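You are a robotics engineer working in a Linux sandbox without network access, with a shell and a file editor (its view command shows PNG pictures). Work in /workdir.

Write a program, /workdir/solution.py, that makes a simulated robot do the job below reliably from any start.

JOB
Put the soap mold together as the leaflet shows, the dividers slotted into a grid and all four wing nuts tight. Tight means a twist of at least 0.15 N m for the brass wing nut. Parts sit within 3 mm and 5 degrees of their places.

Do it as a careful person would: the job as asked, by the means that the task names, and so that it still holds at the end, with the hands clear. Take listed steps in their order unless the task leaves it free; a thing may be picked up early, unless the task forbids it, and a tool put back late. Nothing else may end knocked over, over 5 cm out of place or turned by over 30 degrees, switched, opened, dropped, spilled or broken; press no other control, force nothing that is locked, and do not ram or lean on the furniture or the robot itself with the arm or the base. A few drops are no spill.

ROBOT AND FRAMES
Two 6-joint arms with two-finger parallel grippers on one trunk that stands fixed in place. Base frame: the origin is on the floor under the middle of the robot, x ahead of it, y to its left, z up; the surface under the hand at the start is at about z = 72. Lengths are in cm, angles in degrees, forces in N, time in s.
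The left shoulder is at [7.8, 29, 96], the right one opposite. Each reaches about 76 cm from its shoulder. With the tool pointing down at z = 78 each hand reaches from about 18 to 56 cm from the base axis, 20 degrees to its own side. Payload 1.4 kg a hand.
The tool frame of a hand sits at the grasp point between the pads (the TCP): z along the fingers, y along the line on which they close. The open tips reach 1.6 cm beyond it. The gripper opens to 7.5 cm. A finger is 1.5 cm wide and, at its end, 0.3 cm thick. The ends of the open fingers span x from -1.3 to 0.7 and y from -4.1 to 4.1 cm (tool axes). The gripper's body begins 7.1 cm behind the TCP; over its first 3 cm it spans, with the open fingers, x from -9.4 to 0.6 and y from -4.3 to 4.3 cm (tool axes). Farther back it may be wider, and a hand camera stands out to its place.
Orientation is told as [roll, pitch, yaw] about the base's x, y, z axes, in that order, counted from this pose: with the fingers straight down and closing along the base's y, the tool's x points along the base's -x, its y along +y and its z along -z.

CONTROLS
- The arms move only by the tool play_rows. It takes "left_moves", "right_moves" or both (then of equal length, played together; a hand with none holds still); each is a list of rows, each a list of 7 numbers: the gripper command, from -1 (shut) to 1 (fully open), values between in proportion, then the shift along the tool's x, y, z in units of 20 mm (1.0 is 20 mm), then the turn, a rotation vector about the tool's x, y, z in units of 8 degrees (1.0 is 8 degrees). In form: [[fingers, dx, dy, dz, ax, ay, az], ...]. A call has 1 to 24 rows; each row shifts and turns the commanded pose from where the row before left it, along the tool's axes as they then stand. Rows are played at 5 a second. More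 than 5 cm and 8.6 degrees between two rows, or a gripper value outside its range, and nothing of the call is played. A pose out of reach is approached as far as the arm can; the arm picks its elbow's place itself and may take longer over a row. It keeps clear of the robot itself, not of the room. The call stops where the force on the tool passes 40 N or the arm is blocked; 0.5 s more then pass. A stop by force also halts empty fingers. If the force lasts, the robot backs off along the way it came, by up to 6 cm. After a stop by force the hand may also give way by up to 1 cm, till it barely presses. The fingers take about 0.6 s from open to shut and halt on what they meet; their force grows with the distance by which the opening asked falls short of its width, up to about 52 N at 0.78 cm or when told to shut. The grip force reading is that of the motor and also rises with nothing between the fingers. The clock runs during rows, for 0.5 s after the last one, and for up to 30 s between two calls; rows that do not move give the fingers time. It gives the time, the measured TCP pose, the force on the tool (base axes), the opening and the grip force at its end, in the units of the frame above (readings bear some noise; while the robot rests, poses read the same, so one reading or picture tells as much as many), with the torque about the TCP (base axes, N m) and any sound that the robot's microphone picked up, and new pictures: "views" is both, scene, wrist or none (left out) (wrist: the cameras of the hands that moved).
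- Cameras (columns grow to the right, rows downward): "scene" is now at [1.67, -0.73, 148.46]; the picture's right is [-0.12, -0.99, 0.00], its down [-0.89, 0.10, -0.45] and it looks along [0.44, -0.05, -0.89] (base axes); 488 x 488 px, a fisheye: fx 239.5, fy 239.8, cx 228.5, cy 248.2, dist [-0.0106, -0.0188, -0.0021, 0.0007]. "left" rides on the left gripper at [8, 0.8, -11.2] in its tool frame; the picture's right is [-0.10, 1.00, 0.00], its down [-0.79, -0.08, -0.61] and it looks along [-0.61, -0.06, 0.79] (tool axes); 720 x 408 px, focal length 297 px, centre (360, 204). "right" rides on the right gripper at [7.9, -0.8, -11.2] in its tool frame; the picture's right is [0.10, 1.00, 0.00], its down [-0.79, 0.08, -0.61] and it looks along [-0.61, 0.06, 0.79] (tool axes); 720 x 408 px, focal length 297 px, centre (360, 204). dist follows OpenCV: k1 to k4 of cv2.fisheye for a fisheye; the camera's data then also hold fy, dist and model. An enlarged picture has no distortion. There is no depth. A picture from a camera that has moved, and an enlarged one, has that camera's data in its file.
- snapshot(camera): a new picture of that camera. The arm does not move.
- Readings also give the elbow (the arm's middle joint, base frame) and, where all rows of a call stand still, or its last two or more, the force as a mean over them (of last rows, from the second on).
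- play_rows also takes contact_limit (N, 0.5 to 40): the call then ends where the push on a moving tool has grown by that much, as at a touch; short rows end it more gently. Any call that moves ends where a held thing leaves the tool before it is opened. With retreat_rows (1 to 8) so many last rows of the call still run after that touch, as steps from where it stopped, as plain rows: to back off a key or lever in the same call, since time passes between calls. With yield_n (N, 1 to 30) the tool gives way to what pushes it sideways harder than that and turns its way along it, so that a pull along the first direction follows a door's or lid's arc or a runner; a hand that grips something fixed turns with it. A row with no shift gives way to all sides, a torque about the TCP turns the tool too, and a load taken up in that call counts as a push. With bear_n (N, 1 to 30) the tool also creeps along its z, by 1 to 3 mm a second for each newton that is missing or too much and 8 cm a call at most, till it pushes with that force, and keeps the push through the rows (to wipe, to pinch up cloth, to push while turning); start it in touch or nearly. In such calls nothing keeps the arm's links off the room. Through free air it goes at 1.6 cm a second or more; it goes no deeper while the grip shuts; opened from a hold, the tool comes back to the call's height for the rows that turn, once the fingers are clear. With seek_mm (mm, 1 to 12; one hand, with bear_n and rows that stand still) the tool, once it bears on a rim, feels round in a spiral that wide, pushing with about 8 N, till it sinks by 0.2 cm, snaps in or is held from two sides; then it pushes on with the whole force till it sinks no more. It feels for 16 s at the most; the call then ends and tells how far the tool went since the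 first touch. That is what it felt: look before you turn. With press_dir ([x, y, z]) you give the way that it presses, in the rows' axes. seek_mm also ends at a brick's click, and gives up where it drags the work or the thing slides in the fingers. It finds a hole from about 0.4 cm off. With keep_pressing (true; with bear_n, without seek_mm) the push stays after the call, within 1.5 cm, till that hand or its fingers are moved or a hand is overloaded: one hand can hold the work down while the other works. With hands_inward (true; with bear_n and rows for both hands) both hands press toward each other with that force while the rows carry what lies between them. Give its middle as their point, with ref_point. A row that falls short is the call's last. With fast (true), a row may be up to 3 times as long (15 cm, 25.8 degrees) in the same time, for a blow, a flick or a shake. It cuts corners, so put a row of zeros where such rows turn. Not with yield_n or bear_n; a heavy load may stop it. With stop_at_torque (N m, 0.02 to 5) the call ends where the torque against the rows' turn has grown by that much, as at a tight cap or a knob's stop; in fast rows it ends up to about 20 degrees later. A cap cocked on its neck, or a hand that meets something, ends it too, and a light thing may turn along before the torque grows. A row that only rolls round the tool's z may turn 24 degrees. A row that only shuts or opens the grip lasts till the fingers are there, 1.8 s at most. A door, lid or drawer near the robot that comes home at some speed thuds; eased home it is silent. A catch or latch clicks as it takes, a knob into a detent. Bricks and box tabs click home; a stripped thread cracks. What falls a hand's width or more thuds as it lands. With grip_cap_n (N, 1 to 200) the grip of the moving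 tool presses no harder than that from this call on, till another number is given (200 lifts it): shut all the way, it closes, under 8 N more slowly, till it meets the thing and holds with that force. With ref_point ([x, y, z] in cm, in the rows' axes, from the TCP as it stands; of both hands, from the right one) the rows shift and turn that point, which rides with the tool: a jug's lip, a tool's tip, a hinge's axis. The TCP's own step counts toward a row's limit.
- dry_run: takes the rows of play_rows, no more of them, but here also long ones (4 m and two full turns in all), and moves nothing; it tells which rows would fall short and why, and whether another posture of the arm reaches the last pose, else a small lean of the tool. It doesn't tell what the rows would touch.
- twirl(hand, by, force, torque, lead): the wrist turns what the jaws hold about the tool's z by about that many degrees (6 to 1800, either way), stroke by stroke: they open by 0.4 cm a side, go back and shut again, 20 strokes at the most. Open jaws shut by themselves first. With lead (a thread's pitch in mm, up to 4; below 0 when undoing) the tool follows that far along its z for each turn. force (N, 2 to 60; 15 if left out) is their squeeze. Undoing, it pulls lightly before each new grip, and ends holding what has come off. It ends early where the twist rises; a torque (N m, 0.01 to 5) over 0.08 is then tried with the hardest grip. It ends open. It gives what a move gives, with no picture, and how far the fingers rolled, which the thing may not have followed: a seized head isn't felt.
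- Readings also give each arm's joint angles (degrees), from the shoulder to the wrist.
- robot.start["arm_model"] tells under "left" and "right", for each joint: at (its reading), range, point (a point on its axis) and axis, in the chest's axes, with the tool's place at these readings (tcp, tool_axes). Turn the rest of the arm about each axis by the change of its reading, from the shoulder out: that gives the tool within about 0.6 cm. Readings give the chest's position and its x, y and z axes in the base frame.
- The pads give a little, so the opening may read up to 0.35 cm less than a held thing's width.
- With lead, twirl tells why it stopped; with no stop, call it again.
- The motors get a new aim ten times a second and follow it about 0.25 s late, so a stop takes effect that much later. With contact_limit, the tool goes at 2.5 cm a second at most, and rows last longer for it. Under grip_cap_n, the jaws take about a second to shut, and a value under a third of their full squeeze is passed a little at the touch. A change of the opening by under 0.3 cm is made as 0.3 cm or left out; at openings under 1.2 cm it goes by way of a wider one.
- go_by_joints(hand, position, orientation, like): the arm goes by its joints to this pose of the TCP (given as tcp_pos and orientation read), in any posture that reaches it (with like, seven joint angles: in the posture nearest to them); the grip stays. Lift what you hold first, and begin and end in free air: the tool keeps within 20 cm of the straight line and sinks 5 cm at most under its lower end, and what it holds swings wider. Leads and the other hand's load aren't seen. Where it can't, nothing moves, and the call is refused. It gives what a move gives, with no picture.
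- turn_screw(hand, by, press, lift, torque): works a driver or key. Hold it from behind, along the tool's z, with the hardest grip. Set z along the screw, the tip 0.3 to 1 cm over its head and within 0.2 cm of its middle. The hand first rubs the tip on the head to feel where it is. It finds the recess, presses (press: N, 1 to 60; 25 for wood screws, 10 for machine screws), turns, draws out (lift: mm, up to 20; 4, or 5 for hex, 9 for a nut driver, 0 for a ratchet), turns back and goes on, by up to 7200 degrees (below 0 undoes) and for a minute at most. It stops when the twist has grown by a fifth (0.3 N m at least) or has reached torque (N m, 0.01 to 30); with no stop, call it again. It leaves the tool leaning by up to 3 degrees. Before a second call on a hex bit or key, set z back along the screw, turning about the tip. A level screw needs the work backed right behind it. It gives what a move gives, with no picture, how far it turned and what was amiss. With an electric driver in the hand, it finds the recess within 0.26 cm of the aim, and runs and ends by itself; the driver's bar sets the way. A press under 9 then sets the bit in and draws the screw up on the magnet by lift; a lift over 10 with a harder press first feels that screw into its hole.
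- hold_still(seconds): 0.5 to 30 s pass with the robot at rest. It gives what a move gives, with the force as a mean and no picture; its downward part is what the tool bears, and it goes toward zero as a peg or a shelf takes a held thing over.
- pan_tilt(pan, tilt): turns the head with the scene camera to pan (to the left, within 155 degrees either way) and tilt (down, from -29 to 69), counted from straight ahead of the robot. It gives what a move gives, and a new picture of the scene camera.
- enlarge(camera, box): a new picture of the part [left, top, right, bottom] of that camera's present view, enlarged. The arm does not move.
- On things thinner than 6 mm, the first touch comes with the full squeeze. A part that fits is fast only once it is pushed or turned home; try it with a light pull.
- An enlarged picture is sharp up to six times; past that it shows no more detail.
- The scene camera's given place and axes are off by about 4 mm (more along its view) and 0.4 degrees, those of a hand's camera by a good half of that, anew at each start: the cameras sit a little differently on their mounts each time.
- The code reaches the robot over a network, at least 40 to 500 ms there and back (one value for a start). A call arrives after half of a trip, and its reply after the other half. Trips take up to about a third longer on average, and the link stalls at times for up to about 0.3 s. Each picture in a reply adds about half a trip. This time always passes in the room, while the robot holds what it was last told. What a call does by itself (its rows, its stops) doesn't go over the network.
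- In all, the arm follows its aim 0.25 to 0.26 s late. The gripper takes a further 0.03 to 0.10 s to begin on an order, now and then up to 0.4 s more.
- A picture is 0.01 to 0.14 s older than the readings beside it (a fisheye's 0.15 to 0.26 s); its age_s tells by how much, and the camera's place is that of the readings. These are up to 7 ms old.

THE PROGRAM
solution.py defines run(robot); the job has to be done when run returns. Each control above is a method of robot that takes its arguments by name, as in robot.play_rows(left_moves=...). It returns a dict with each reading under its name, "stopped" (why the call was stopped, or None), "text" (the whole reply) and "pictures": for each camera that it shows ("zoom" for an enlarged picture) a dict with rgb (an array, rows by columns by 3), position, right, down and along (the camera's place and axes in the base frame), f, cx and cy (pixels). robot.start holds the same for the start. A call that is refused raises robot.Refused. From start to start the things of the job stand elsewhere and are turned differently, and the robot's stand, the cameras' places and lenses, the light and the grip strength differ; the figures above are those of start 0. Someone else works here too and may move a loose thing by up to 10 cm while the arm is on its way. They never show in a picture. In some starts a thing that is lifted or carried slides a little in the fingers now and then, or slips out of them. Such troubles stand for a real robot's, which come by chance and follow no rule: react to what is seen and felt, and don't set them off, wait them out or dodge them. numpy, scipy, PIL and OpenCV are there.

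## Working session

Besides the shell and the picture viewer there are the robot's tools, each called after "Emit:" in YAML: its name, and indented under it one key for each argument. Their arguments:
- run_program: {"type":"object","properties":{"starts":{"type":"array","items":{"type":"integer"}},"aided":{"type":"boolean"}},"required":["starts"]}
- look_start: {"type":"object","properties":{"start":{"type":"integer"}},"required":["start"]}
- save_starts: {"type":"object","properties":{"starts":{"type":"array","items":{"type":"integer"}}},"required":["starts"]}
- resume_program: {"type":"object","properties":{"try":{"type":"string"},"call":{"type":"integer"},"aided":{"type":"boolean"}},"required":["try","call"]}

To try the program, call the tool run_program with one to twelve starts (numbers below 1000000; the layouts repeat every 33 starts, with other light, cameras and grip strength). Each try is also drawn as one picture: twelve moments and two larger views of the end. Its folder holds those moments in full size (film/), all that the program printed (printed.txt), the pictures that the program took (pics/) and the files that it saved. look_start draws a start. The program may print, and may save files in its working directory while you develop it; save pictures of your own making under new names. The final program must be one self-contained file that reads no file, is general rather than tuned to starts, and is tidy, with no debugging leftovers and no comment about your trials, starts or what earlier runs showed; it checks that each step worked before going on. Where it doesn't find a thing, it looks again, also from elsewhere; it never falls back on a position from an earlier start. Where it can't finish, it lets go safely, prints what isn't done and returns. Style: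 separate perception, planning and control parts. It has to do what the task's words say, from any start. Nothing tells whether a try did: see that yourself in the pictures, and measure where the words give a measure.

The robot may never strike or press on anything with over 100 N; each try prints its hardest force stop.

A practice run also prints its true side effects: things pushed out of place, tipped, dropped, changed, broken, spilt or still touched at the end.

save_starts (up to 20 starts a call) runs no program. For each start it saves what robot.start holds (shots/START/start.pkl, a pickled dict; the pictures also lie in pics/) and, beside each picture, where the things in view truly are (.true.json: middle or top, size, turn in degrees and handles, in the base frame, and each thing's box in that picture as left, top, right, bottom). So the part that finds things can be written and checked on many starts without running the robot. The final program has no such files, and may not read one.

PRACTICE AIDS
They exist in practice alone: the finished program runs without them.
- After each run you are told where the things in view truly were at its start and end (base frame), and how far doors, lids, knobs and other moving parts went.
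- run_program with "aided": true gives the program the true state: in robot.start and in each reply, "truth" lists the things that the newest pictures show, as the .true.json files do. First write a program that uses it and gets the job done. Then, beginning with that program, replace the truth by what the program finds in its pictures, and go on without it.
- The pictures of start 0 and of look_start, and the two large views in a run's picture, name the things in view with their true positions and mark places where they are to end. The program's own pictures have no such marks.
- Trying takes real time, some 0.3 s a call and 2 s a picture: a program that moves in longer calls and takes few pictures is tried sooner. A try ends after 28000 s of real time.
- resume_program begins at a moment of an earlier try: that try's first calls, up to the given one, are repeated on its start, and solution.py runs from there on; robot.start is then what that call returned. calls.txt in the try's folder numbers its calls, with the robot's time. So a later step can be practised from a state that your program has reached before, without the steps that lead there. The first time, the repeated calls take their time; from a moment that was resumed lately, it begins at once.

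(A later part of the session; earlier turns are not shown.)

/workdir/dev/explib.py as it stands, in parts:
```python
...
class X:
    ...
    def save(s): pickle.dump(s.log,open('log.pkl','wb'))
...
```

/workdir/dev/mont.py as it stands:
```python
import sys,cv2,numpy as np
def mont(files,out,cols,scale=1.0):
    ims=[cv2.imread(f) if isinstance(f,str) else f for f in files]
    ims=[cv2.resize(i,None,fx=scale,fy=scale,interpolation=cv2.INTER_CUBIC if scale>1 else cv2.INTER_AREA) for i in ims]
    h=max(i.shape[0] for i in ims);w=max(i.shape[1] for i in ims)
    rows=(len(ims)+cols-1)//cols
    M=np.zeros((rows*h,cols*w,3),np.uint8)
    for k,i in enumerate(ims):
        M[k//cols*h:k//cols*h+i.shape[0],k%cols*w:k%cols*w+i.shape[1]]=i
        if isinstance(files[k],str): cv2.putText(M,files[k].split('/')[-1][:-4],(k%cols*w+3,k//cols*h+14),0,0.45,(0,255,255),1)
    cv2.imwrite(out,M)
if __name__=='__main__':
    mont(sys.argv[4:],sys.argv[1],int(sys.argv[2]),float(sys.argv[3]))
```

Emit:
run_program:
  starts: [130,105,106,119,120,121,122,123,124,125,126,127]

```text
start 130: the program ran to its end; ended at 1911 s after 1004 calls; force stops 0; side effects: none; picture: runs/060_start130/film.png
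truly, at the start (base frame, cm): long mold wall middle [53.1, 12.6, 74.5], turned -4.0 degrees; short mold wall middle [57.7, -56.7, 74.5], turned 155.0 degrees; dark clamp bar middle [50.0, -49.6, 72.6], turned 0.0 degrees; long mold wall middle [31.2, 3.4, 74.5], turned 110.0 degrees; short mold wall middle [68.7, -36.5, 74.5], turned 108.0 degrees; dark clamp bar middle [64.4, 39.0, 72.6], turned 173.0 degrees; long white divider middle [44.0, 30.3, 75.0], turned 4.0 degrees; long white divider middle [44.3, 26.1, 75.0], turned 4.0 degrees; short green divider middle [52.4, -31.1, 75.0], turned 15.0 degrees; short green divider middle [53.5, -35.2, 75.0], turned 15.0 degrees; short green divider middle [54.6, -39.3, 75.0], turned 15.0 degrees; short green divider middle [55.6, -43.3, 75.0], turned 15.0 degrees; brass wing nut middle [56.7, 20.7, 72.7], turned -106.0 degrees; brass wing nut middle [43.2, 19.3, 72.7], turned -64.0 degrees; brass wing nut middle [43.6, -25.1, 72.7], turned 175.0 degrees; narrow divider holder middle [44.2, 28.2, 73.0], turned -86.0 degrees
truly, at the end (base frame, cm): long mold wall middle [44.1, -4.1, 76.9], turned -91.0 degrees; short mold wall middle [35.5, -15.4, 76.9], turned 179.0 degrees; dark clamp bar middle [35.5, -15.3, 80.0], turned 0.0 degrees; long mold wall middle [27.4, -3.9, 76.9], turned 89.0 degrees; dark clamp bar middle [35.9, 7.2, 80.0], turned 179.0 degrees; long white divider middle [38.1, -4.1, 76.6], turned -91.0 degrees; long white divider middle [33.2, -4.0, 76.6], turned -91.0 degrees; short green divider middle [35.6, -6.3, 76.6], turned -1.0 degrees; short green divider middle [35.6, -10.6, 76.6], turned -1.0 degrees; short green divider middle [35.7, -1.9, 76.6], turned -1.0 degrees; short green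 divider middle [35.8, 2.5, 76.6], turned -1.0 degrees; brass wing nut middle [44.5, 7.2, 81.5], turned 33.0 degrees; brass wing nut middle [27.0, -15.2, 81.5], turned -74.0 degrees; turner motor middle [43.0, 69.5, 75.8], turned -90.0 degrees; brown setting egg middle [42.7, 78.0, 75.8], turned -90.0 degrees
The mold is together and all four wing nuts are tight.

start 105: the program ran to its end; ended at 1910 s after 1030 calls; force stops 0; side effects: none; picture: runs/060_start105/film.png
truly, at the start (base frame, cm): long mold wall middle [34.0, -0.6, 74.5], turned 65.0 degrees; short mold wall middle [64.5, -34.0, 74.5], turned -109.0 degrees; dark clamp bar middle [57.2, -58.7, 72.6], turned -167.0 degrees; long mold wall middle [48.2, 17.8, 74.5], turned -3.0 degrees; short mold wall middle [76.7, -42.1, 74.5], turned -109.0 degrees; dark clamp bar middle [55.8, 43.9, 72.6], turned -40.0 degrees; long white divider middle [51.2, 28.4, 75.0], turned 5.0 degrees; long white divider middle [51.6, 24.2, 75.0], turned 5.0 degrees; short green divider middle [44.4, -29.8, 75.0], turned 1.0 degrees; short green divider middle [44.5, -34.0, 75.0], turned 1.0 degrees; short green divider middle [44.6, -38.2, 75.0], turned 1.0 degrees; short green divider middle [44.7, -42.4, 75.0], turned 1.0 degrees; brass wing nut middle [46.3, 4.4, 72.7], turned 107.0 degrees; brass wing nut middle [46.3, -17.1, 72.7], turned -59.0 degrees; brass wing nut middle [46.7, 12.5, 72.7], turned -1.0 degrees; brass wing nut middle [40.2, -20.9, 72.7], turned -122.0 degrees
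truly, at the end (base frame, cm): long mold wall middle [30.5, 0.2, 76.9], turned 88.0 degrees; short mold wall middle [38.4, -11.4, 76.9], turned 178.0 degrees; dark clamp bar middle [38.6, -11.4, 80.0], turned 178.0 degrees; long mold wall middle [47.2, -0.3, 76.9], turned -92.0 degrees; dark clamp bar middle [39.4, 11.2, 80.0], turned -2.0 degrees; long white divider middle [41.3, -0.2, 76.6], turned -92.0 degrees; long white divider middle [36.4, -0.1, 76.6], turned -92.0 degrees; short green divider middle [39.0, 6.3, 76.6], turned -1.0 degrees; short green divider middle [38.9, 2.1, 76.6], turned -1.0 degrees; short green divider middle [38.8, -2.3, 76.6], turned -1.0 degrees; short green divider middle [38.6, -6.6, 76.6], turned -2.0 degrees; brass wing nut middle [47.9, 10.9, 81.5], turned -134.0 degrees; brass wing nut middle [47.1, -11.6, 81.5], turned -78.0 degrees; brass wing nut middle [30.7, 11.6, 81.5], turned 23.0 degrees; turner motor middle [48.0, 69.5, 75.8], turned -90.0 degrees; wide divider holder middle [44.5, -36.2, 73.0], turned -89.0 degrees
Setback at 776 s: the bar does not go into its seat.
The mold is together and all four wing nuts are tight.

start 106: the program ran to its end; ended at 2100 s after 1042 calls; force stops 0; side effects: none; picture: runs/060_start106/film.png
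truly, at the start (base frame, cm): long mold wall middle [54.3, 12.9, 74.5], turned 6.0 degrees; short mold wall middle [61.0, -35.8, 74.5], turned -109.0 degrees; dark clamp bar middle [47.4, -53.3, 72.6], turned 33.0 degrees; long mold wall middle [55.2, 18.6, 74.5], turned 3.0 degrees; short mold wall middle [70.3, -32.6, 74.5], turned -92.0 degrees; dark clamp bar middle [64.7, 43.6, 72.6], turned -142.0 degrees; long white divider middle [54.5, 29.9, 75.0], turned 2.0 degrees; long white divider middle [54.6, 25.7, 75.0], turned 2.0 degrees; short green divider middle [44.5, -28.3, 75.0], turned 3.0 degrees; short green divider middle [44.7, -32.5, 75.0], turned 3.0 degrees; short green divider middle [44.9, -36.7, 75.0], turned 3.0 degrees; short green divider middle [45.1, -40.9, 75.0], turned 3.0 degrees; brass wing nut middle [32.4, 5.6, 72.7], turned 128.0 degrees; brass wing nut middle [36.9, -1.7, 72.7], turned -93.0 degrees; brass wing nut middle [39.3, 4.5, 72.7], turned 54.0 degrees; brass wing nut middle [44.0, 6.0, 72.7], turned 102.0 degrees
truly, at the end (base frame, cm): long mold wall middle [27.6, -5.5, 76.9], turned 91.0 degrees; short mold wall middle [36.1, -16.7, 76.9], turned -179.0 degrees; dark clamp bar middle [35.7, 5.9, 80.0], turned 1.0 degrees; long mold wall middle [44.3, -5.2, 76.9], turned -89.0 degrees; dark clamp bar middle [36.1, -16.6, 80.0], turned -179.0 degrees; long white divider middle [38.4, -5.4, 76.6], turned -89.0 degrees; long white divider middle [33.5, -5.5, 76.6], turned -89.0 degrees; short green divider middle [35.9, -3.3, 76.6], turned 2.0 degrees; short green divider middle [36.0, -12.0, 76.6], turned 1.0 degrees; short green divider middle [35.8, 1.0, 76.6], turned 1.0 degrees; short green divider middle [35.9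, -7.6, 76.6], turned 1.0 degrees; brass wing nut middle [27.6, -16.8, 81.5], turned 84.0 degrees; brass wing nut middle [44.4, 6.1, 81.5], turned -144.0 degrees; turner motor middle [48.0, 69.5, 75.8], turned -90.0 degrees; wide divider holder middle [44.8, -34.7, 73.0], turned -87.0 degrees
Setback at 1479 s: the nut does not go into its seat.
The mold is together and all four wing nuts are tight.

start 119: the program ran to its end; ended at 1869 s after 953 calls; force stops 0; side effects: none; picture: runs/060_start119/film.png
truly, at the start (base frame, cm): long mold wall middle [53.0, 18.0, 74.5], turned 0.0 degrees; short mold wall middle [65.4, -43.2, 74.5], turned -5.0 degrees; dark clamp bar middle [37.1, -50.6, 72.6], turned -155.0 degrees; long mold wall middle [53.8, 23.8, 74.5], turned 5.0 degrees; short mold wall middle [69.3, -32.6, 74.5], turned -164.0 degrees; dark clamp bar middle [49.5, 41.7, 72.6], turned -2.0 degrees; long white divider middle [51.5, 34.2, 75.0], turned 1.0 degrees; long white divider middle [51.6, 30.0, 75.0], turned 1.0 degrees; short green divider middle [45.9, -22.0, 75.0], turned -6.0 degrees; short green divider middle [45.4, -26.2, 75.0], turned -6.0 degrees; short green divider middle [45.0, -30.4, 75.0], turned -6.0 degrees; short green divider middle [44.6, -34.5, 75.0], turned -6.0 degrees; brass wing nut middle [35.1, 18.5, 72.7], turned -154.0 degrees; brass wing nut middle [32.1, -20.4, 72.7], turned -115.0 degrees; brass wing nut middle [38.2, 7.8, 72.7], turned -39.0 degrees; brass wing nut middle [37.6, -15.3, 72.7], turned 161.0 degrees
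truly, at the end (base frame, cm): long mold wall middle [45.2, -2.0, 76.9], turned -90.0 degrees; short mold wall middle [36.8, 9.3, 76.9], turned 0.0 degrees; dark clamp bar middle [36.8, -13.3, 80.0], turned -180.0 degrees; long mold wall middle [28.5, -2.0, 76.9], turned 90.0 degrees; short mold wall middle [36.8, -13.4, 76.9], turned -180.0 degrees; dark clamp bar middle [36.8, 9.3, 80.0], turned 0.0 degrees; long white divider middle [39.2, -2.1, 76.6], turned -90.0 degrees; long white divider middle [34.3, -2.2, 76.6], turned -90.0 degrees; short green divider middle [36.7, 4.4, 76.6], turned 0.0 degrees; short green divider middle [36.8, 0.1, 76.6], turned 0.0 degrees; short green divider middle [36.8, -4.3, 76.6], turned 0.0 degrees; short green divider middle [36.8, -8.6, 76.6], turned 0.0 degrees; brass wing nut middle [28.3, -13.3, 81.5], turned -74.0 degrees; brass wing nut middle [45.5, 9.3, 81.5], turned -131.0 degrees; turner motor middle [43.0, 74.5, 75.8], turned -90.0 degrees; brown setting egg middle [42.7, 83.0, 75.8], turned -90.0 degrees
The mold is together and all four wing nuts are tight.

start 120: the program ran to its end; ended at 1900 s after 1034 calls; force stops 0; side effects: none; picture: runs/060_start120/film.png
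truly, at the start (base frame, cm): long mold wall middle [48.1, 22.6, 74.5], turned 3.0 degrees; short mold wall middle [28.0, -27.7, 74.5], turned 171.0 degrees; dark clamp bar middle [60.7, -44.1, 72.6], turned -73.0 degrees; long mold wall middle [55.9, 28.7, 74.5], turned 3.0 degrees; short mold wall middle [64.2, -27.5, 74.5], turned -16.0 degrees; dark clamp bar middle [57.0, 54.0, 72.6], turned -5.0 degrees; long white divider middle [51.3, 42.6, 75.0], turned 11.0 degrees; long white divider middle [52.2, 38.5, 75.0], turned 11.0 degrees; short green divider middle [47.0, -17.7, 75.0], turned 0.0 degrees; short green divider middle [47.0, -21.9, 75.0], turned 0.0 degrees; short green divider middle [47.0, -26.1, 75.0], turned 0.0 degrees; short green divider middle [47.0, -30.3, 75.0], turned 0.0 degrees; brass wing nut middle [33.3, 6.4, 72.7], turned 145.0 degrees; brass wing nut middle [35.2, -8.3, 72.7], turned 39.0 degrees; brass wing nut middle [39.3, 16.4, 72.7], turned 133.0 degrees; brass wing nut middle [38.0, 4.1, 72.7], turned -88.0 degrees
truly, at the end (base frame, cm): long mold wall middle [44.9, 0.3, 76.9], turned -90.0 degrees; short mold wall middle [36.6, -11.0, 76.9], turned -180.0 degrees; dark clamp bar middle [36.7, -11.1, 80.0], turned 1.0 degrees; long mold wall middle [28.2, 0.2, 76.9], turned 90.0 degrees; dark clamp bar middle [36.5, 11.5, 80.0], turned 0.0 degrees; long white divider middle [34.1, 0.3, 76.6], turned -90.0 degrees; long white divider middle [39.1, 0.4, 76.6], turned -90.0 degrees; short green divider middle [36.6, 6.9, 76.6], turned 1.0 degrees; short green divider middle [36.6, 2.4, 76.6], turned 0.0 degrees; short green divider middle [36.6, -1.9, 76.6], turned 0.0 degrees; short green divider middle [36.6, -6.2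, 76.6], turned 0.0 degrees; brass wing nut middle [45.2, -11.0, 81.5], turned -98.0 degrees; brass wing nut middle [27.9, 11.5, 81.5], turned 20.0 degrees; brass wing nut middle [28.0, -11.1, 81.5], turned 2.0 degrees; brass wing nut middle [45.1, 11.6, 81.5], turned 35.0 degrees; turner motor middle [43.0, 79.5, 75.8], turned -90.0 degrees
Setback at 533 s: the green divider is not where it was.
Setback at 650 s: the bar has slipped out of the fingers.
The mold is together and all four wing nuts are tight.

start 121: the program ran to its end; ended at 2057 s after 974 calls; force stops 0; side effects: none; picture: runs/060_start121/film.png
truly, at the start (base frame, cm): long mold wall middle [54.4, 18.9, 74.5], turned 2.0 degrees; short mold wall middle [66.0, -28.0, 74.5], turned -95.0 degrees; dark clamp bar middle [51.7, -49.5, 72.6], turned -166.0 degrees; long mold wall middle [52.0, 23.8, 74.5], turned 1.0 degrees; short mold wall middle [65.4, -42.1, 74.5], turned -172.0 degrees; dark clamp bar middle [63.0, 48.3, 72.6], turned 167.0 degrees; long white divider middle [51.7, 35.5, 75.0], turned 8.0 degrees; long white divider middle [52.2, 31.3, 75.0], turned 8.0 degrees; short green divider middle [50.0, -23.6, 75.0], turned -10.0 degrees; short green divider middle [49.3, -27.8, 75.0], turned -10.0 degrees; short green divider middle [48.5, -31.9, 75.0], turned -10.0 degrees; short green divider middle [47.8, -36.0, 75.0], turned -10.0 degrees; brass wing nut middle [40.1, 6.2, 72.7], turned 43.0 degrees; brass wing nut middle [29.8, -0.3, 72.7], turned 109.0 degrees; brass wing nut middle [37.2, -25.4, 72.7], turned 6.0 degrees; brass wing nut middle [61.2, -28.4, 72.7], turned 59.0 degrees
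truly, at the end (base frame, cm): long mold wall middle [26.8, 0.9, 76.9], turned 89.0 degrees; short mold wall middle [35.3, 12.1, 76.9], turned -1.0 degrees; dark clamp bar middle [35.0, -10.5, 80.0], turned 179.0 degrees; long mold wall middle [43.5, 0.7, 76.9], turned -91.0 degrees; short mold wall middle [34.9, -10.6, 76.9], turned 179.0 degrees; dark clamp bar middle [35.3, 12.0, 80.0], turned 179.0 degrees; long white divider middle [37.5, 0.7, 76.6], turned -91.0 degrees; long white divider middle [32.6, 0.7, 76.6], turned -91.0 degrees; short green divider middle [35.2, 7.2, 76.6], turned -1.0 degrees; short green divider middle [35.1, 2.8, 76.6], turned -1.0 degrees; short green divider middle [35.0, -5.8, 76.6], turned -1.0 degrees; short green divider middle [35.1, -1.5, 76.6], turned -1.0 degrees; brass wing nut middle [43.9, 11.9, 81.5], turned -122.0 degrees; brass wing nut middle [26.4, -10.4, 81.5], turned 117.0 degrees; turner motor middle [43.0, 74.5, 75.8], turned -90.0 degrees; brown setting egg middle [42.7, 83.0, 75.8], turned -90.0 degrees
The mold is together and all four wing nuts are tight.

start 122: the program ran to its end; ended at 1961 s after 1064 calls; force stops 0; side effects: none; picture: runs/060_start122/film.png
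truly, at the start (base frame, cm): long mold wall middle [39.4, 18.1, 74.5], turned 7.0 degrees; short mold wall middle [28.1, -20.6, 74.5], turned -112.0 degrees; dark clamp bar middle [49.3, -51.9, 72.6], turned -26.0 degrees; long mold wall middle [58.7, 24.3, 74.5], turned 0.0 degrees; short mold wall middle [79.0, -35.6, 74.5], turned -68.0 degrees; dark clamp bar middle [64.5, 43.7, 72.6], turned 174.0 degrees; long white divider middle [54.8, 34.2, 75.0], turned 0.0 degrees; long white divider middle [54.8, 30.0, 75.0], turned 0.0 degrees; short green divider middle [47.3, -28.0, 75.0], turned 9.0 degrees; short green divider middle [47.9, -32.1, 75.0], turned 9.0 degrees; short green divider middle [48.6, -36.3, 75.0], turned 9.0 degrees; short green divider middle [49.3, -40.4, 75.0], turned 9.0 degrees; brass wing nut middle [39.9, 9.2, 72.7], turned 156.0 degrees; brass wing nut middle [37.6, -11.9, 72.7], turned 44.0 degrees; brass wing nut middle [47.5, -21.2, 72.7], turned -169.0 degrees; wide divider holder middle [48.3, -34.2, 73.0], turned -81.0 degrees
truly, at the end (base frame, cm): long mold wall middle [44.7, -0.9, 76.9], turned -92.0 degrees; short mold wall middle [36.0, -11.9, 76.9], turned 178.0 degrees; dark clamp bar middle [36.0, -11.9, 80.0], turned -2.0 degrees; long mold wall middle [28.1, -0.3, 76.9], turned 88.0 degrees; dark clamp bar middle [36.8, 10.6, 80.0], turned 178.0 degrees; long white divider middle [38.9, -0.7, 76.6], turned -92.0 degrees; long white divider middle [34.0, -0.5, 76.6], turned -92.0 degrees; short green divider middle [36.7, 5.9, 76.6], turned -2.0 degrees; short green divider middle [36.5, 1.6, 76.6], turned -2.0 degrees; short green divider middle [36.3, -2.7, 76.6], turned -2.0 degrees; short green divider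 middle [36.2, -7.0, 76.6], turned -2.0 degrees; brass wing nut middle [45.4, 10.3, 81.5], turned 34.0 degrees; brass wing nut middle [27.4, -11.6, 81.5], turned -77.0 degrees; turner motor middle [43.0, 74.5, 75.8], turned -90.0 degrees; brown setting egg middle [42.7, 83.0, 75.8], turned -90.0 degrees
Setback at 347 s: the short wall has slipped out of the fingers.
The mold is together and all four wing nuts are tight.

start 123: the program ran to its end; ended at 2051 s after 977 calls; force stops 0; side effects: none; picture: runs/060_start123/film.png
truly, at the start (base frame, cm): long mold wall middle [56.7, 18.0, 74.5], turned 3.0 degrees; short mold wall middle [50.9, -40.1, 74.5], turned -178.0 degrees; dark clamp bar middle [48.5, -52.4, 72.6], turned 127.0 degrees; long mold wall middle [54.9, 23.8, 74.5], turned -4.0 degrees; short mold wall middle [58.4, -26.5, 74.5], turned -86.0 degrees; dark clamp bar middle [52.0, 45.6, 72.6], turned -16.0 degrees; long white divider middle [52.7, 36.1, 75.0], turned -3.0 degrees; long white divider middle [52.5, 31.9, 75.0], turned -3.0 degrees; short green divider middle [43.1, -21.7, 75.0], turned -3.0 degrees; short green divider middle [42.9, -25.9, 75.0], turned -3.0 degrees; short green divider middle [42.7, -30.1, 75.0], turned -3.0 degrees; short green divider middle [42.5, -34.3, 75.0], turned -3.0 degrees; brass wing nut middle [36.4, 22.9, 72.7], turned 56.0 degrees; brass wing nut middle [37.5, -1.8, 72.7], turned -30.0 degrees; brass wing nut middle [29.3, -0.3, 72.7], turned -157.0 degrees; brass wing nut middle [39.7, 10.6, 72.7], turned 62.0 degrees
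truly, at the end (base frame, cm): long mold wall middle [27.8, -0.9, 76.9], turned 90.0 degrees; short mold wall middle [36.1, -12.2, 76.9], turned -180.0 degrees; dark clamp bar middle [36.2, -12.1, 80.0], turned -180.0 degrees; long mold wall middle [44.5, -0.9, 76.9], turned -90.0 degrees; short mold wall middle [36.1, 10.5, 76.9], turned 0.0 degrees; dark clamp bar middle [36.1, 10.4, 80.0], turned 0.0 degrees; long white divider middle [38.5, -0.9, 76.6], turned -90.0 degrees; long white divider middle [33.6, -0.9, 76.6], turned -90.0 degrees; short green divider middle [36.1, 5.6, 76.6], turned 0.0 degrees; short green divider middle [36.1, -7.4, 76.6], turned 0.0 degrees; short green divider middle [36.1, 1.2, 76.6], turned 0.0 degrees; short green divider middle [36.1, -3.1, 76.6], turned 0.0 degrees; brass wing nut middle [27.5, 10.5, 81.5], turned -131.0 degrees; brass wing nut middle [44.7, -12.1, 81.5], turned -74.0 degrees; turner motor middle [43.0, 74.5, 75.8], turned -90.0 degrees; brown setting egg middle [42.7, 83.0, 75.8], turned -90.0 degrees
Setback at 652 s: the bar is not where it was.
The mold is together and all four wing nuts are tight.

start 124: the program ran to its end; ended at 2017 s after 1017 calls; force stops 0; side effects: none; picture: runs/060_start124/film.png
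truly, at the start (base frame, cm): long mold wall middle [53.0, 23.0, 74.5], turned 0.0 degrees; short mold wall middle [60.1, -21.6, 74.5], turned -87.0 degrees; dark clamp bar middle [47.9, -44.8, 72.6], turned 91.0 degrees; long mold wall middle [62.5, 28.5, 74.5], turned -178.0 degrees; short mold wall middle [71.0, -26.5, 74.5], turned 21.0 degrees; dark clamp bar middle [41.6, 50.1, 72.6], turned 180.0 degrees; long white divider middle [57.6, 39.7, 75.0], turned 8.0 degrees; long white divider middle [58.2, 35.5, 75.0], turned 8.0 degrees; short green divider middle [49.1, -18.1, 75.0], turned 0.0 degrees; short green divider middle [49.1, -22.3, 75.0], turned 0.0 degrees; short green divider middle [49.1, -26.5, 75.0], turned 0.0 degrees; short green divider middle [49.0, -30.7, 75.0], turned 0.0 degrees; brass wing nut middle [26.1, 24.7, 72.7], turned -141.0 degrees; brass wing nut middle [32.1, 0.1, 72.7], turned -56.0 degrees; brass wing nut middle [34.7, 20.5, 72.7], turned 24.0 degrees; brass wing nut middle [38.6, 2.7, 72.7], turned -149.0 degrees
truly, at the end (base frame, cm): long mold wall middle [43.6, 0.4, 76.9], turned -89.0 degrees; short mold wall middle [35.1, 11.6, 76.9], turned -179.0 degrees; dark clamp bar middle [35.4, -11.2, 80.0], turned -179.0 degrees; long mold wall middle [26.9, 0.2, 76.9], turned 91.0 degrees; short mold wall middle [35.4, -11.1, 76.9], turned -179.0 degrees; dark clamp bar middle [35.1, 11.6, 80.0], turned -179.0 degrees; long white divider middle [37.7, 0.3, 76.6], turned -89.0 degrees; long white divider middle [32.8, 0.2, 76.6], turned -89.0 degrees; short green divider middle [35.1, 6.7, 76.6], turned 1.0 degrees; short green divider middle [35.2, 2.4, 76.6], turned 1.0 degrees; short green divider middle [35.3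, -2.0, 76.6], turned 1.0 degrees; short green divider middle [35.4, -6.3, 76.6], turned 1.0 degrees; brass wing nut middle [43.8, 11.6, 81.5], turned 47.0 degrees; brass wing nut middle [26.8, -11.2, 81.5], turned -74.0 degrees; turner motor middle [43.0, 79.5, 75.8], turned -90.0 degrees
Setback at 382 s: the short wall has slipped out of the fingers.
The mold is together and all four wing nuts are tight.

start 125: the program ran to its end; ended at 2082 s after 1027 calls; force stops 1, the hardest at 40 N; side effects: none; picture: runs/060_start125/film.png
truly, at the start (base frame, cm): long mold wall middle [55.4, 7.4, 74.5], turned 5.0 degrees; short mold wall middle [69.0, -61.0, 74.5], turned 143.0 degrees; dark clamp bar middle [59.8, -43.9, 72.6], turned 92.0 degrees; long mold wall middle [63.0, 14.0, 74.5], turned -1.0 degrees; short mold wall middle [68.9, -17.0, 74.5], turned 92.0 degrees; dark clamp bar middle [45.8, 32.4, 72.6], turned -168.0 degrees; long white divider middle [50.8, 24.9, 75.0], turned 3.0 degrees; long white divider middle [51.0, 20.7, 75.0], turned 3.0 degrees; short green divider middle [42.0, -34.0, 75.0], turned 3.0 degrees; short green divider middle [42.2, -38.2, 75.0], turned 3.0 degrees; short green divider middle [42.4, -42.4, 75.0], turned 3.0 degrees; short green divider middle [42.6, -46.6, 75.0], turned 3.0 degrees; brass wing nut middle [29.4, -13.5, 72.7], turned -23.0 degrees; brass wing nut middle [30.0, -20.6, 72.7], turned -20.0 degrees; brass wing nut middle [39.5, -28.1, 72.7], turned -37.0 degrees; brass wing nut middle [37.4, -7.9, 72.7], turned -28.0 degrees
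truly, at the end (base frame, cm): long mold wall middle [27.5, -11.1, 76.9], turned 89.0 degrees; dark clamp bar middle [35.8, -22.6, 80.0], turned -1.0 degrees; long mold wall middle [44.2, -11.4, 76.9], turned -91.0 degrees; short mold wall middle [35.7, -22.6, 76.9], turned 179.0 degrees; dark clamp bar middle [36.0, -0.1, 80.0], turned 179.0 degrees; long white divider middle [38.3, -11.3, 76.6], turned -91.0 degrees; long white divider middle [33.3, -11.3, 76.6], turned -91.0 degrees; short green divider middle [35.9, -4.8, 76.6], turned -1.0 degrees; short green divider middle [35.9, -9.1, 76.6], turned 0.0 degrees; short green divider middle [35.8, -13.5, 76.6], turned 0.0 degrees; short green divider middle [35.8, -17.8, 76.6], turned 0.0 degrees; brass wing nut middle [44.6, -0.1, 81.5], turned -148.0 degrees; brass wing nut middle [27.2, -22.5, 81.5], turned 68.0 degrees; turner motor middle [43.0, 64.5, 75.8], turned -90.0 degrees; brown setting egg middle [42.7, 73.0, 75.8], turned -90.0 degrees; wide divider holder middle [42.3, -40.3, 73.0], turned -88.0 degrees
Setback at 309 s: the right arm was stopped: stopped in row 13 (right hand): the force on the tool passed its limit at 40 N (the readings are from after the stop); the commanded pose is now the measured one.
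The mold is together and all four wing nuts are tight.

start 126: the program ran to its end; ended at 2194 s after 1044 calls; force stops 0; side effects: none; picture: runs/060_start126/film.png
truly, at the start (base frame, cm): long mold wall middle [47.5, 11.8, 74.5], turned -2.0 degrees; short mold wall middle [64.7, -30.1, 74.5], turned 4.0 degrees; dark clamp bar middle [60.1, -46.4, 72.6], turned 8.0 degrees; long mold wall middle [50.5, 19.8, 74.5], turned 0.0 degrees; short mold wall middle [58.9, -56.0, 74.5], turned 167.0 degrees; dark clamp bar middle [32.0, 37.3, 72.6], turned 13.0 degrees; long white divider middle [54.0, 31.0, 75.0], turned -2.0 degrees; long white divider middle [53.9, 26.8, 75.0], turned -2.0 degrees; short green divider middle [47.0, -27.4, 75.0], turned 0.0 degrees; short green divider middle [47.0, -31.6, 75.0], turned 0.0 degrees; short green divider middle [47.0, -35.8, 75.0], turned 0.0 degrees; short green divider middle [47.1, -40.0, 75.0], turned 0.0 degrees; brass wing nut middle [28.4, -17.1, 72.7], turned 84.0 degrees; brass wing nut middle [34.8, -2.1, 72.7], turned 76.0 degrees; brass wing nut middle [32.0, -11.6, 72.7], turned -57.0 degrees; brass wing nut middle [38.1, -20.9, 72.7], turned -143.0 degrees
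truly, at the end (base frame, cm): long mold wall middle [27.8, -5.4, 76.9], turned 87.0 degrees; dark clamp bar middle [35.7, -17.0, 80.0], turned -2.0 degrees; long mold wall middle [44.5, -6.2, 76.9], turned -93.0 degrees; short mold wall middle [35.8, -17.1, 76.9], turned 177.0 degrees; dark clamp bar middle [36.6, 5.5, 80.0], turned -3.0 degrees; long white divider middle [38.7, -6.0, 76.6], turned -92.0 degrees; long white divider middle [33.8, -5.8, 76.6], turned -92.0 degrees; short green divider middle [36.4, 0.6, 76.6], turned -2.0 degrees; short green divider middle [36.1, -8.0, 76.6], turned -2.0 degrees; short green divider middle [36.3, -3.7, 76.6], turned -2.0 degrees; short green divider middle [36.0, -12.3, 76.6], turned -2.0 degrees; brass wing nut middle [27.1, -16.6, 81.5], turned 77.0 degrees; brass wing nut middle [45.3, 5.2, 81.5], turned 34.0 degrees; turner motor middle [43.0, 69.5, 75.8], turned -90.0 degrees; brown setting egg middle [42.7, 78.0, 75.8], turned -90.0 degrees
Setback at 530 s: the short wall does not go into its seat.
The mold is together and all four wing nuts are tight.

start 127: the program ran to its end; ended at 1869 s after 977 calls; force stops 0; side effects: none; picture: runs/060_start127/film.png
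truly, at the start (base frame, cm): long mold wall middle [40.6, 22.4, 74.5], turned 173.0 degrees; short mold wall middle [56.3, -23.3, 74.5], turned 92.0 degrees; dark clamp bar middle [69.0, -32.5, 72.6], turned -40.0 degrees; long mold wall middle [51.6, 29.3, 74.5], turned -1.0 degrees; short mold wall middle [36.7, -39.5, 74.5], turned 175.0 degrees; dark clamp bar middle [68.0, 47.1, 72.6], turned 131.0 degrees; long white divider middle [47.5, 38.7, 75.0], turned -2.0 degrees; long white divider middle [47.4, 34.5, 75.0], turned -2.0 degrees; short green divider middle [45.3, -15.9, 75.0], turned 7.0 degrees; short green divider middle [45.8, -20.1, 75.0], turned 7.0 degrees; short green divider middle [46.3, -24.3, 75.0], turned 7.0 degrees; short green divider middle [46.8, -28.5, 75.0], turned 7.0 degrees; brass wing nut middle [32.2, -2.6, 72.7], turned 103.0 degrees; brass wing nut middle [37.9, -3.3, 72.7], turned 125.0 degrees; brass wing nut middle [32.1, -16.9, 72.7], turned -130.0 degrees; brass wing nut middle [39.3, 4.7, 72.7], turned -164.0 degrees
truly, at the end (base frame, cm): long mold wall middle [28.0, 1.7, 76.9], turned 90.0 degrees; dark clamp bar middle [36.3, -9.5, 80.0], turned 0.0 degrees; long mold wall middle [44.7, 1.7, 76.9], turned -90.0 degrees; short mold wall middle [36.3, -9.6, 76.9], turned -180.0 degrees; dark clamp bar middle [36.2, 13.0, 80.0], turned -179.0 degrees; long white divider middle [38.8, 1.6, 76.6], turned -90.0 degrees; long white divider middle [33.8, 1.6, 76.6], turned -90.0 degrees; short green divider middle [36.2, 8.1, 76.6], turned 0.0 degrees; short green divider middle [36.3, -4.8, 76.6], turned 0.0 degrees; brass wing nut middle [27.7, -9.6, 81.5], turned -78.0 degrees; turner motor middle [43.0, 79.5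, 75.8], turned -90.0 degrees; narrow divider holder middle [47.5, 36.7, 73.0], turned -92.0 degrees
The mold is together and all four wing nuts are tight.
```

```bash
cd /workdir; python3 - <<'E'
from PIL import Image, ImageDraw
import glob,os,json
tiles=[]
for s in [130,105,106,119,120,121,122,123,124,125,126,127]:
    f=sorted(glob.glob(f'runs/060_start{s}/film/*.png'))[-1]
    im=Image.open(f).convert('RGB');print(s,f,im.size)
    tiles.append((s,im))
W=tiles[0][1].size[0]
out=Image.new('RGB',(4*330,3*270))
for i,(s,im) in enumerate(tiles):
    k=im.size[0]/488
    t=im.crop([int(v*k) for v in (170,225,302,333)]).resize((330,270),Image.LANCZOS)
    ImageDraw.Draw(t).text((4,4),str(s),fill=(255,255,0))
    out.paste(t,(i%4*330,i//4*270))
out.save('/tmp/ends.png')
E
grep -n "" runs/060_start124/calls.txt | awk '$2>375 && $2<640 && $4!="play_rows" && $4!="hold_still" {printf "%s:%s:%s ", $1,$2,substr($4,1,4)}' | cut -c1-1500
```

```text
130 runs/060_start130/film/11_1911s.png (640, 400)
105 runs/060_start105/film/11_1910s.png (640, 400)
106 runs/060_start106/film/11_2100s.png (640, 400)
119 runs/060_start119/film/11_1869s.png (640, 400)
120 runs/060_start120/film/11_1900s.png (640, 400)
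121 runs/060_start121/film/11_2057s.png (640, 400)
122 runs/060_start122/film/11_1961s.png (640, 400)
123 runs/060_start123/film/11_2051s.png (640, 400)
124 runs/060_start124/film/11_2017s.png (640, 400)
125 runs/060_start125/film/11_2082s.png (640, 400)
126 runs/060_start126/film/11_2194s.png (640, 400)
127 runs/060_start127/film/11_1869s.png (640, 400)
190:190:388.0:enla 191:191:388.3:enla 192:192:388.6:enla 193:193:390.2:enla 195:195:394.8:snap 197:197:397.5:snap 199:199:408.8:snap 200:200:409.0:enla 205:205:416.8:snap 207:207:422.1:snap 208:208:422.4:enla 215:215:440.4:snap 216:216:440.7:enla 217:217:444.5:snap 223:223:453.9:snap 224:224:454.2:enla 226:226:458.2:snap 227:227:458.5:enla 232:232:468.0:snap 233:233:468.3:enla 246:246:489.2:snap 247:247:489.5:enla 249:249:494.6:snap 250:250:494.8:enla 256:256:508.8:snap 257:257:509.0:enla 263:263:518.3:snap 264:264:518.6:enla 266:266:524.9:snap 267:267:525.2:enla 273:273:538.2:snap 274:274:538.5:enla 280:280:547.9:snap 281:281:548.2:enla 285:285:561.0:snap 286:286:561.2:enla 291:291:572.8:snap 292:292:573.1:enla 303:303:589.2:snap 304:304:589.5:enla 306:306:594.6:snap 307:307:594.9:enla 312:312:606.3:snap 313:313:606.6:enla 322:322:619.3:snap 323:323:619.5:enla 325:325:624.7:snap 326:326:625.0:enla 331:331:635.9:snap 332:332:636.1:enla 
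```

View /tmp/ends.png

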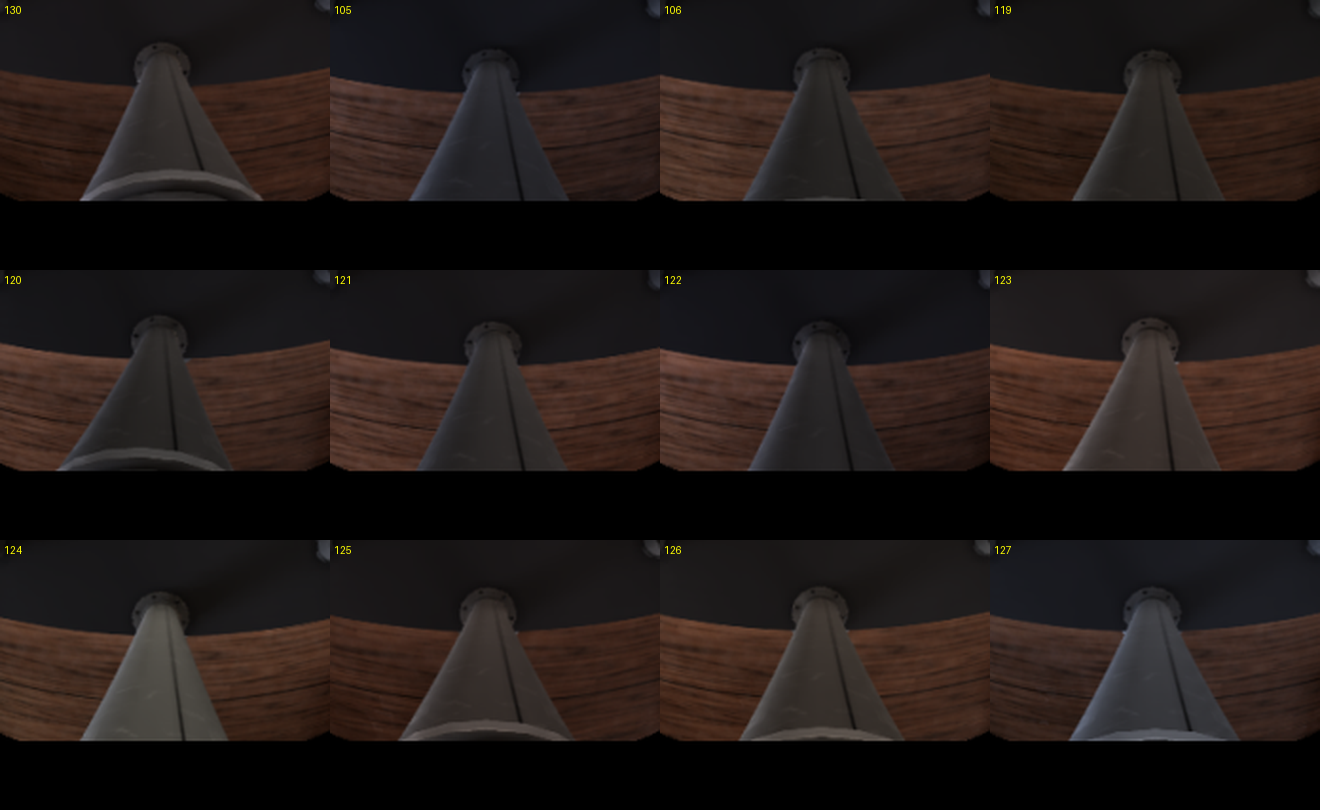

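```bash
cd /workdir; python3 - <<'E'
from PIL import Image, ImageDraw
import glob,os,json
out=Image.new('RGB',(4*330,3*240))
for i,s in enumerate([130,105,106,119,120,121,122,123,124,125,126,127]):
    im=Image.open(sorted(glob.glob(f'runs/060_start{s}/film/*.png'))[-1]).convert('RGB')
    t=im.crop((255,185,365,265)).resize((330,240),Image.LANCZOS)
    ImageDraw.Draw(t).text((4,4),str(s),fill=(255,255,0))
    out.paste(t,(i%4*330,i//4*240))
out.save('/tmp/ends.png')
E
cd runs/060_start124/pics; ls *.png | sort -n | awk -F_ '$1>=195 && $1<=300' | tr '\n' ' '
```

```text
195_right.png 196_zoom.png 201_right.png 209_right.png 210_zoom.png 212_right.png 213_zoom.png 221_zoom.png 222_zoom.png 223_zoom.png 224_zoom.png 226_right.png 228_right.png 231_right.png 232_zoom.png 237_right.png 239_right.png 240_zoom.png 248_left.png 249_zoom.png 250_left.png 257_left.png 258_zoom.png 260_left.png 261_zoom.png 266_left.png 267_zoom.png 281_left.png 282_zoom.png 284_left.png 285_zoom.png 292_left.png 293_zoom.png 299_left.png 300_zoom.png 
```

View /tmp/ends.png

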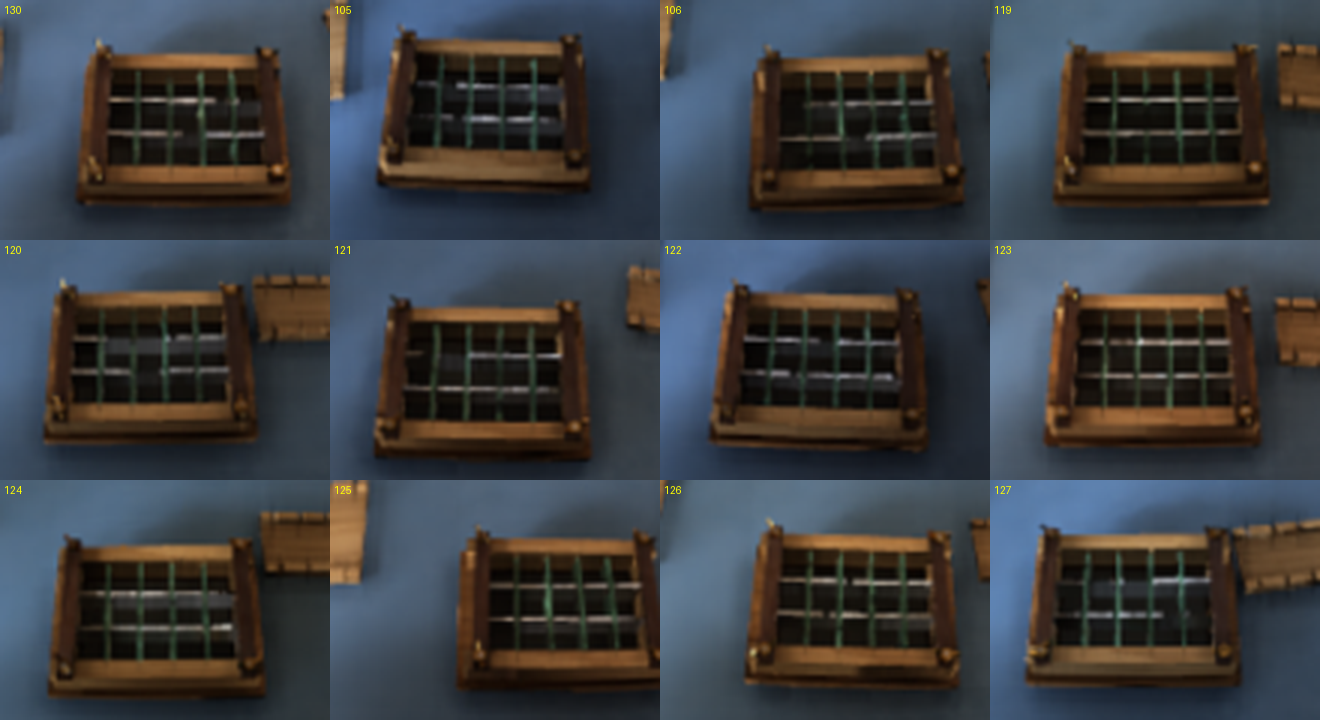

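```bash
cd /workdir/runs/060_start124/pics; python3 /workdir/dev/mont.py /tmp/m.png 3 0.6 209_right.png 210_zoom.png 213_zoom.png 224_zoom.png 226_right.png 232_zoom.png 240_zoom.png 249_zoom.png 267_zoom.png
```

```text
(no output)
```

View /tmp/m.png

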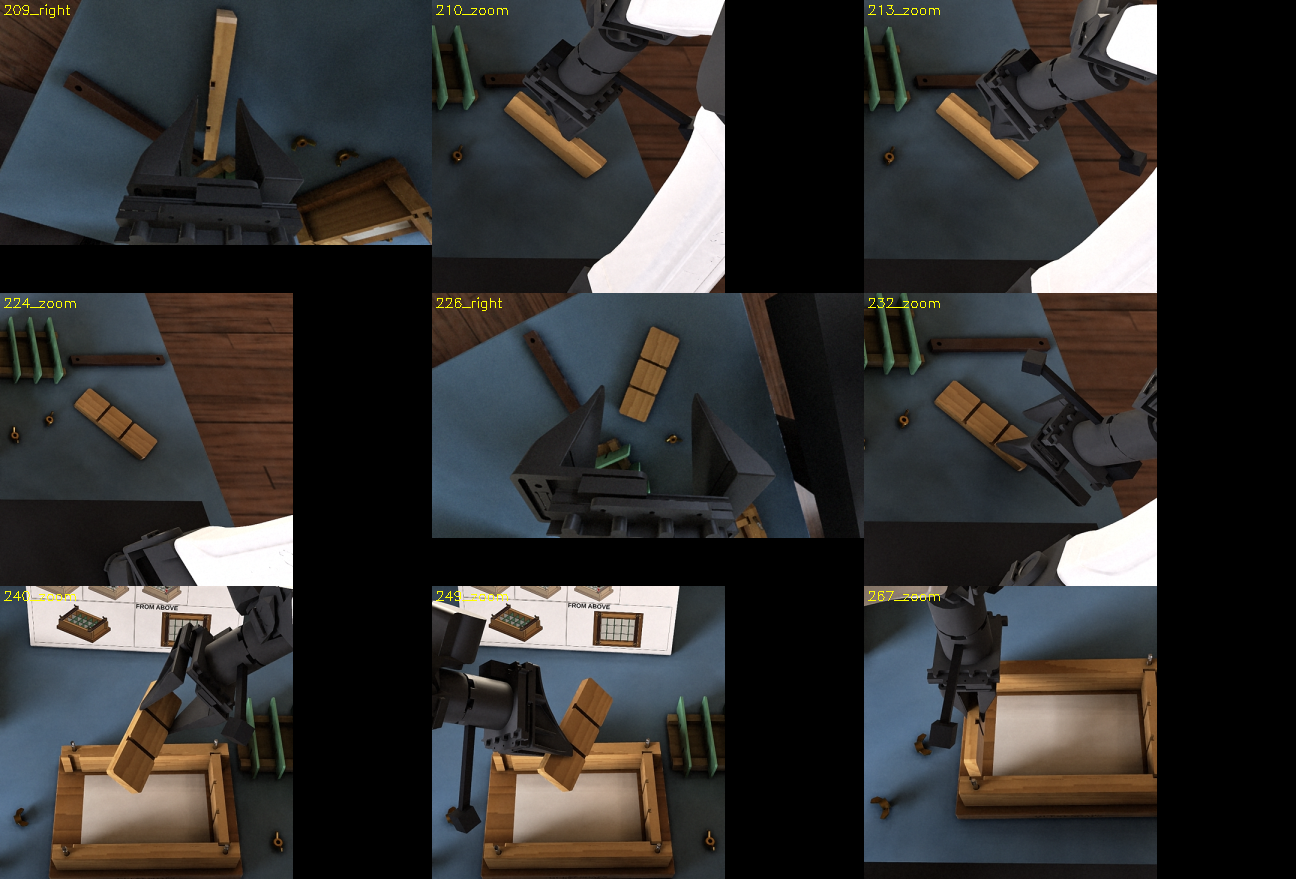

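```bash
cd /workdir; ls runs/056_start91/*short_wall.pkl; sed -n 340,392p dev/src/e_plan.py; grep -n "def face_grooves" -A22 dev/src/c_vision*.py; grep -n "END_OVER_END =\|^REVERSIBLE" dev/src/*.py; grep -n "def all_round_grasps" -A8 dev/src/e_plan.py
```

```text
runs/056_start91/state_0144_short_wall.pkl
runs/056_start91/state_0171_short_wall.pkl
    """Poses in the air at which one hand can pass a part to the other, coming from either side at right angles."""

    POSES = np.array([flat(x, y, 94, yaw) @ frame(rotation=turn(X * roll)) for x, y in ((37, 0), (43, 5), (43, -5))
                      for yaw in np.add.outer((0, 180), (0, 22, -22, 45, -45)).ravel() * DEG
                      for roll in np.arange(45, 360, 90) * DEG])
    PLANES = np.array([turn(X * roll) @ (np.cos(slope), np.sin(slope), 0) for slope in np.arange(4, 180, 6) * DEG
                       for roll in np.add.outer((0, 90, 180, 270), (30, 45, 60)).ravel() * DEG])
    PLAY, BACK, COST = 2.4, 6.0, 3.0

    def __init__(self, arms, kind, grasps):
        self.arms, self.kind, self.grasps = arms, kind, grasps
        self.reach = [self._reach(arm, grasps) for arm in arms]
        self.low, self.high = self._extents(grasps)

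    def _reach(self, arm, grasps):
        """For each pose and grasp, how awkward it is to hold it and to draw back from it."""
        tools = self.POSES[:, None] @ grasps
        cost = np.full(tools.shape[:2], np.inf)
        inward = (tools[..., 1, 2] * arm.side < -0.3) & (tools[..., 2, 2] < -0.3)
        cost[inward] = np.maximum(*(reach_cost(arm, tools[inward] @ frame(-Z * back)) for back in (0, self.BACK)))
        return cost

    def _extents(self, grasps):
        """From where to where an open hand reaches, across the planes that may part it from the other."""
        extents = []
        for grasp, width in zip(grasps, grip_width(self.kind, grasps)):
            points = Terrain.HAND + np.outer(Terrain.SIDES * (width + self.PLAY) / 2, Y)
            depths = apply(grasp, points) @ self.PLANES.T
            extents.append((depths.min(0), depths.max(0)))
        return np.moveaxis(np.array(extents, np.float32), 1, 0)

    def best(self, giver, onward, grasps=None):
        """For each of a giver's grasps: the cost of passing the part on and going on from there, pose and new grasp."""
        number = self.arms.index(giver)
        giving, high = (self.reach[number], self.high) if grasps is None \
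            else (self._reach(giver, grasps), self._extents(grasps)[1])
        taking = self.reach[1 - number] + onward[1 - number] + grasp_cost(self.kind, self.grasps, False)
        least, choice = np.full(len(high), np.inf), np.zeros((len(high), 2), int)
        for pose, (gives, takes) in enumerate(zip(giving, taking)):
            old, new = np.nonzero(np.isfinite(gives))[0], np.nonzero(np.isfinite(takes))[0]
            if len(old) and len(new):
                gaps = (self.low[new] - high[old, None]).max(2)
                costs = gives[old, None] + takes[new] + shortage(gaps - 0.3, 1.5) + self.COST
                better = costs.min(1) < least[old]
                least[old[better]] = costs.min(1)[better]
                choice[old[better]] = np.column_stack([np.full(len(old), pose), new[costs.argmin(1)]])[better]
        return least, self.POSES[choice[:, 0]], self.grasps[choice[:, 1]]


class Drags:
    """Ways to draw a body along with the fingertips, out of a corner or toward the robot.

    The shut fingers press on a long part; they go down behind a nut, a little open, and sweep it along.
dev/src/c_vision2.py:311:def face_grooves(views, wall, scenery, least=0.25):
dev/src/c_vision2.py-312-    """Turns a wall round if its grooves show on the other side; tells whether they do."""
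dev/src/c_vision2.py-313-    evidence = 0.0 if wall.pose[2, 2] < 0.6 else groove_evidence(views, wall, scenery)
dev/src/c_vision2.py-314-    if "report" in globals(): report("  grooves", round(evidence, 2))   # DEV
dev/src/c_vision2.py-315-    if evidence < -least:
dev/src/c_vision2.py-316-        wall.pose = wall.pose @ flat(0, 0, 0, np.pi)
dev/src/c_vision2.py-317-    return evidence < -least
dev/src/c_vision2.py-318-
dev/src/c_vision2.py-319-
dev/src/c_vision2.py-320-LEAST_QUALITY = 0.25
dev/src/c_vision2.py-321-ROUGH_KINDS = ("leaflet", "white rack", "green rack")     # their models are too rough to measure by
dev/src/c_vision2.py-322-
dev/src/c_vision2.py-323-
dev/src/c_vision2.py-324-def rigid_groups(things):
dev/src/c_vision2.py-325-    """Each rack with the dividers in it, and every other thing alone."""
dev/src/c_vision2.py-326-    racks = [body for body in things if body.kind.endswith("rack")]
dev/src/c_vision2.py-327-    slotted = [body for body in things if body.kind.endswith("divider") and is_level(body.pose)
dev/src/c_vision2.py-328-               and abs(body.position[2] - TABLE_Z - RACK_FLOOR - DIVIDER_HEIGHT / 2) < 0.05]
dev/src/c_vision2.py-329-    groups = [[rack] + [body for body in slotted if overlap(rack, body) > 2] for rack in racks]
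dev/src/c_vision2.py-330-    return groups + [[body] for body in things if not any(body in group for group in groups)]
dev/src/c_vision2.py-331-
dev/src/c_vision2.py-332-
dev/src/c_vision2.py-333-KIT = {"base": 1, "leaflet": 1, "green rack": 1, "white rack": 1, "long wall": 2, "short wall": 2, "bar": 2, "nut": 4}
dev/src/b_models.py:169:REVERSIBLE = ("long wall", "short wall", "bar")        # the same either way up
dev/src/b_models.py:170:HALF_ROLL, END_OVER_END = frame(rotation=turn(X * np.pi)), frame(rotation=turn(Y * np.pi))
185:def all_round_grasps(kind):
186-    """Grasps from the top of a part, the same from its bottom, and pinches across its height from either face."""
187-    thickness = HANDLING[kind].thickness
188-    pinching = panel_grasps(kind, min(thickness - 0.4, 0.4) - thickness / 2, (0, 15, 28, 38, 46))
189-    return np.concatenate([top_grasps(kind), END_OVER_END @ top_grasps(kind)]
190-                          + [frame(rotation=turn(X * side * np.pi / 2)) @ pinching for side in both(1)])
191-
192-
193-def pad_point(axes, up, rise):
```

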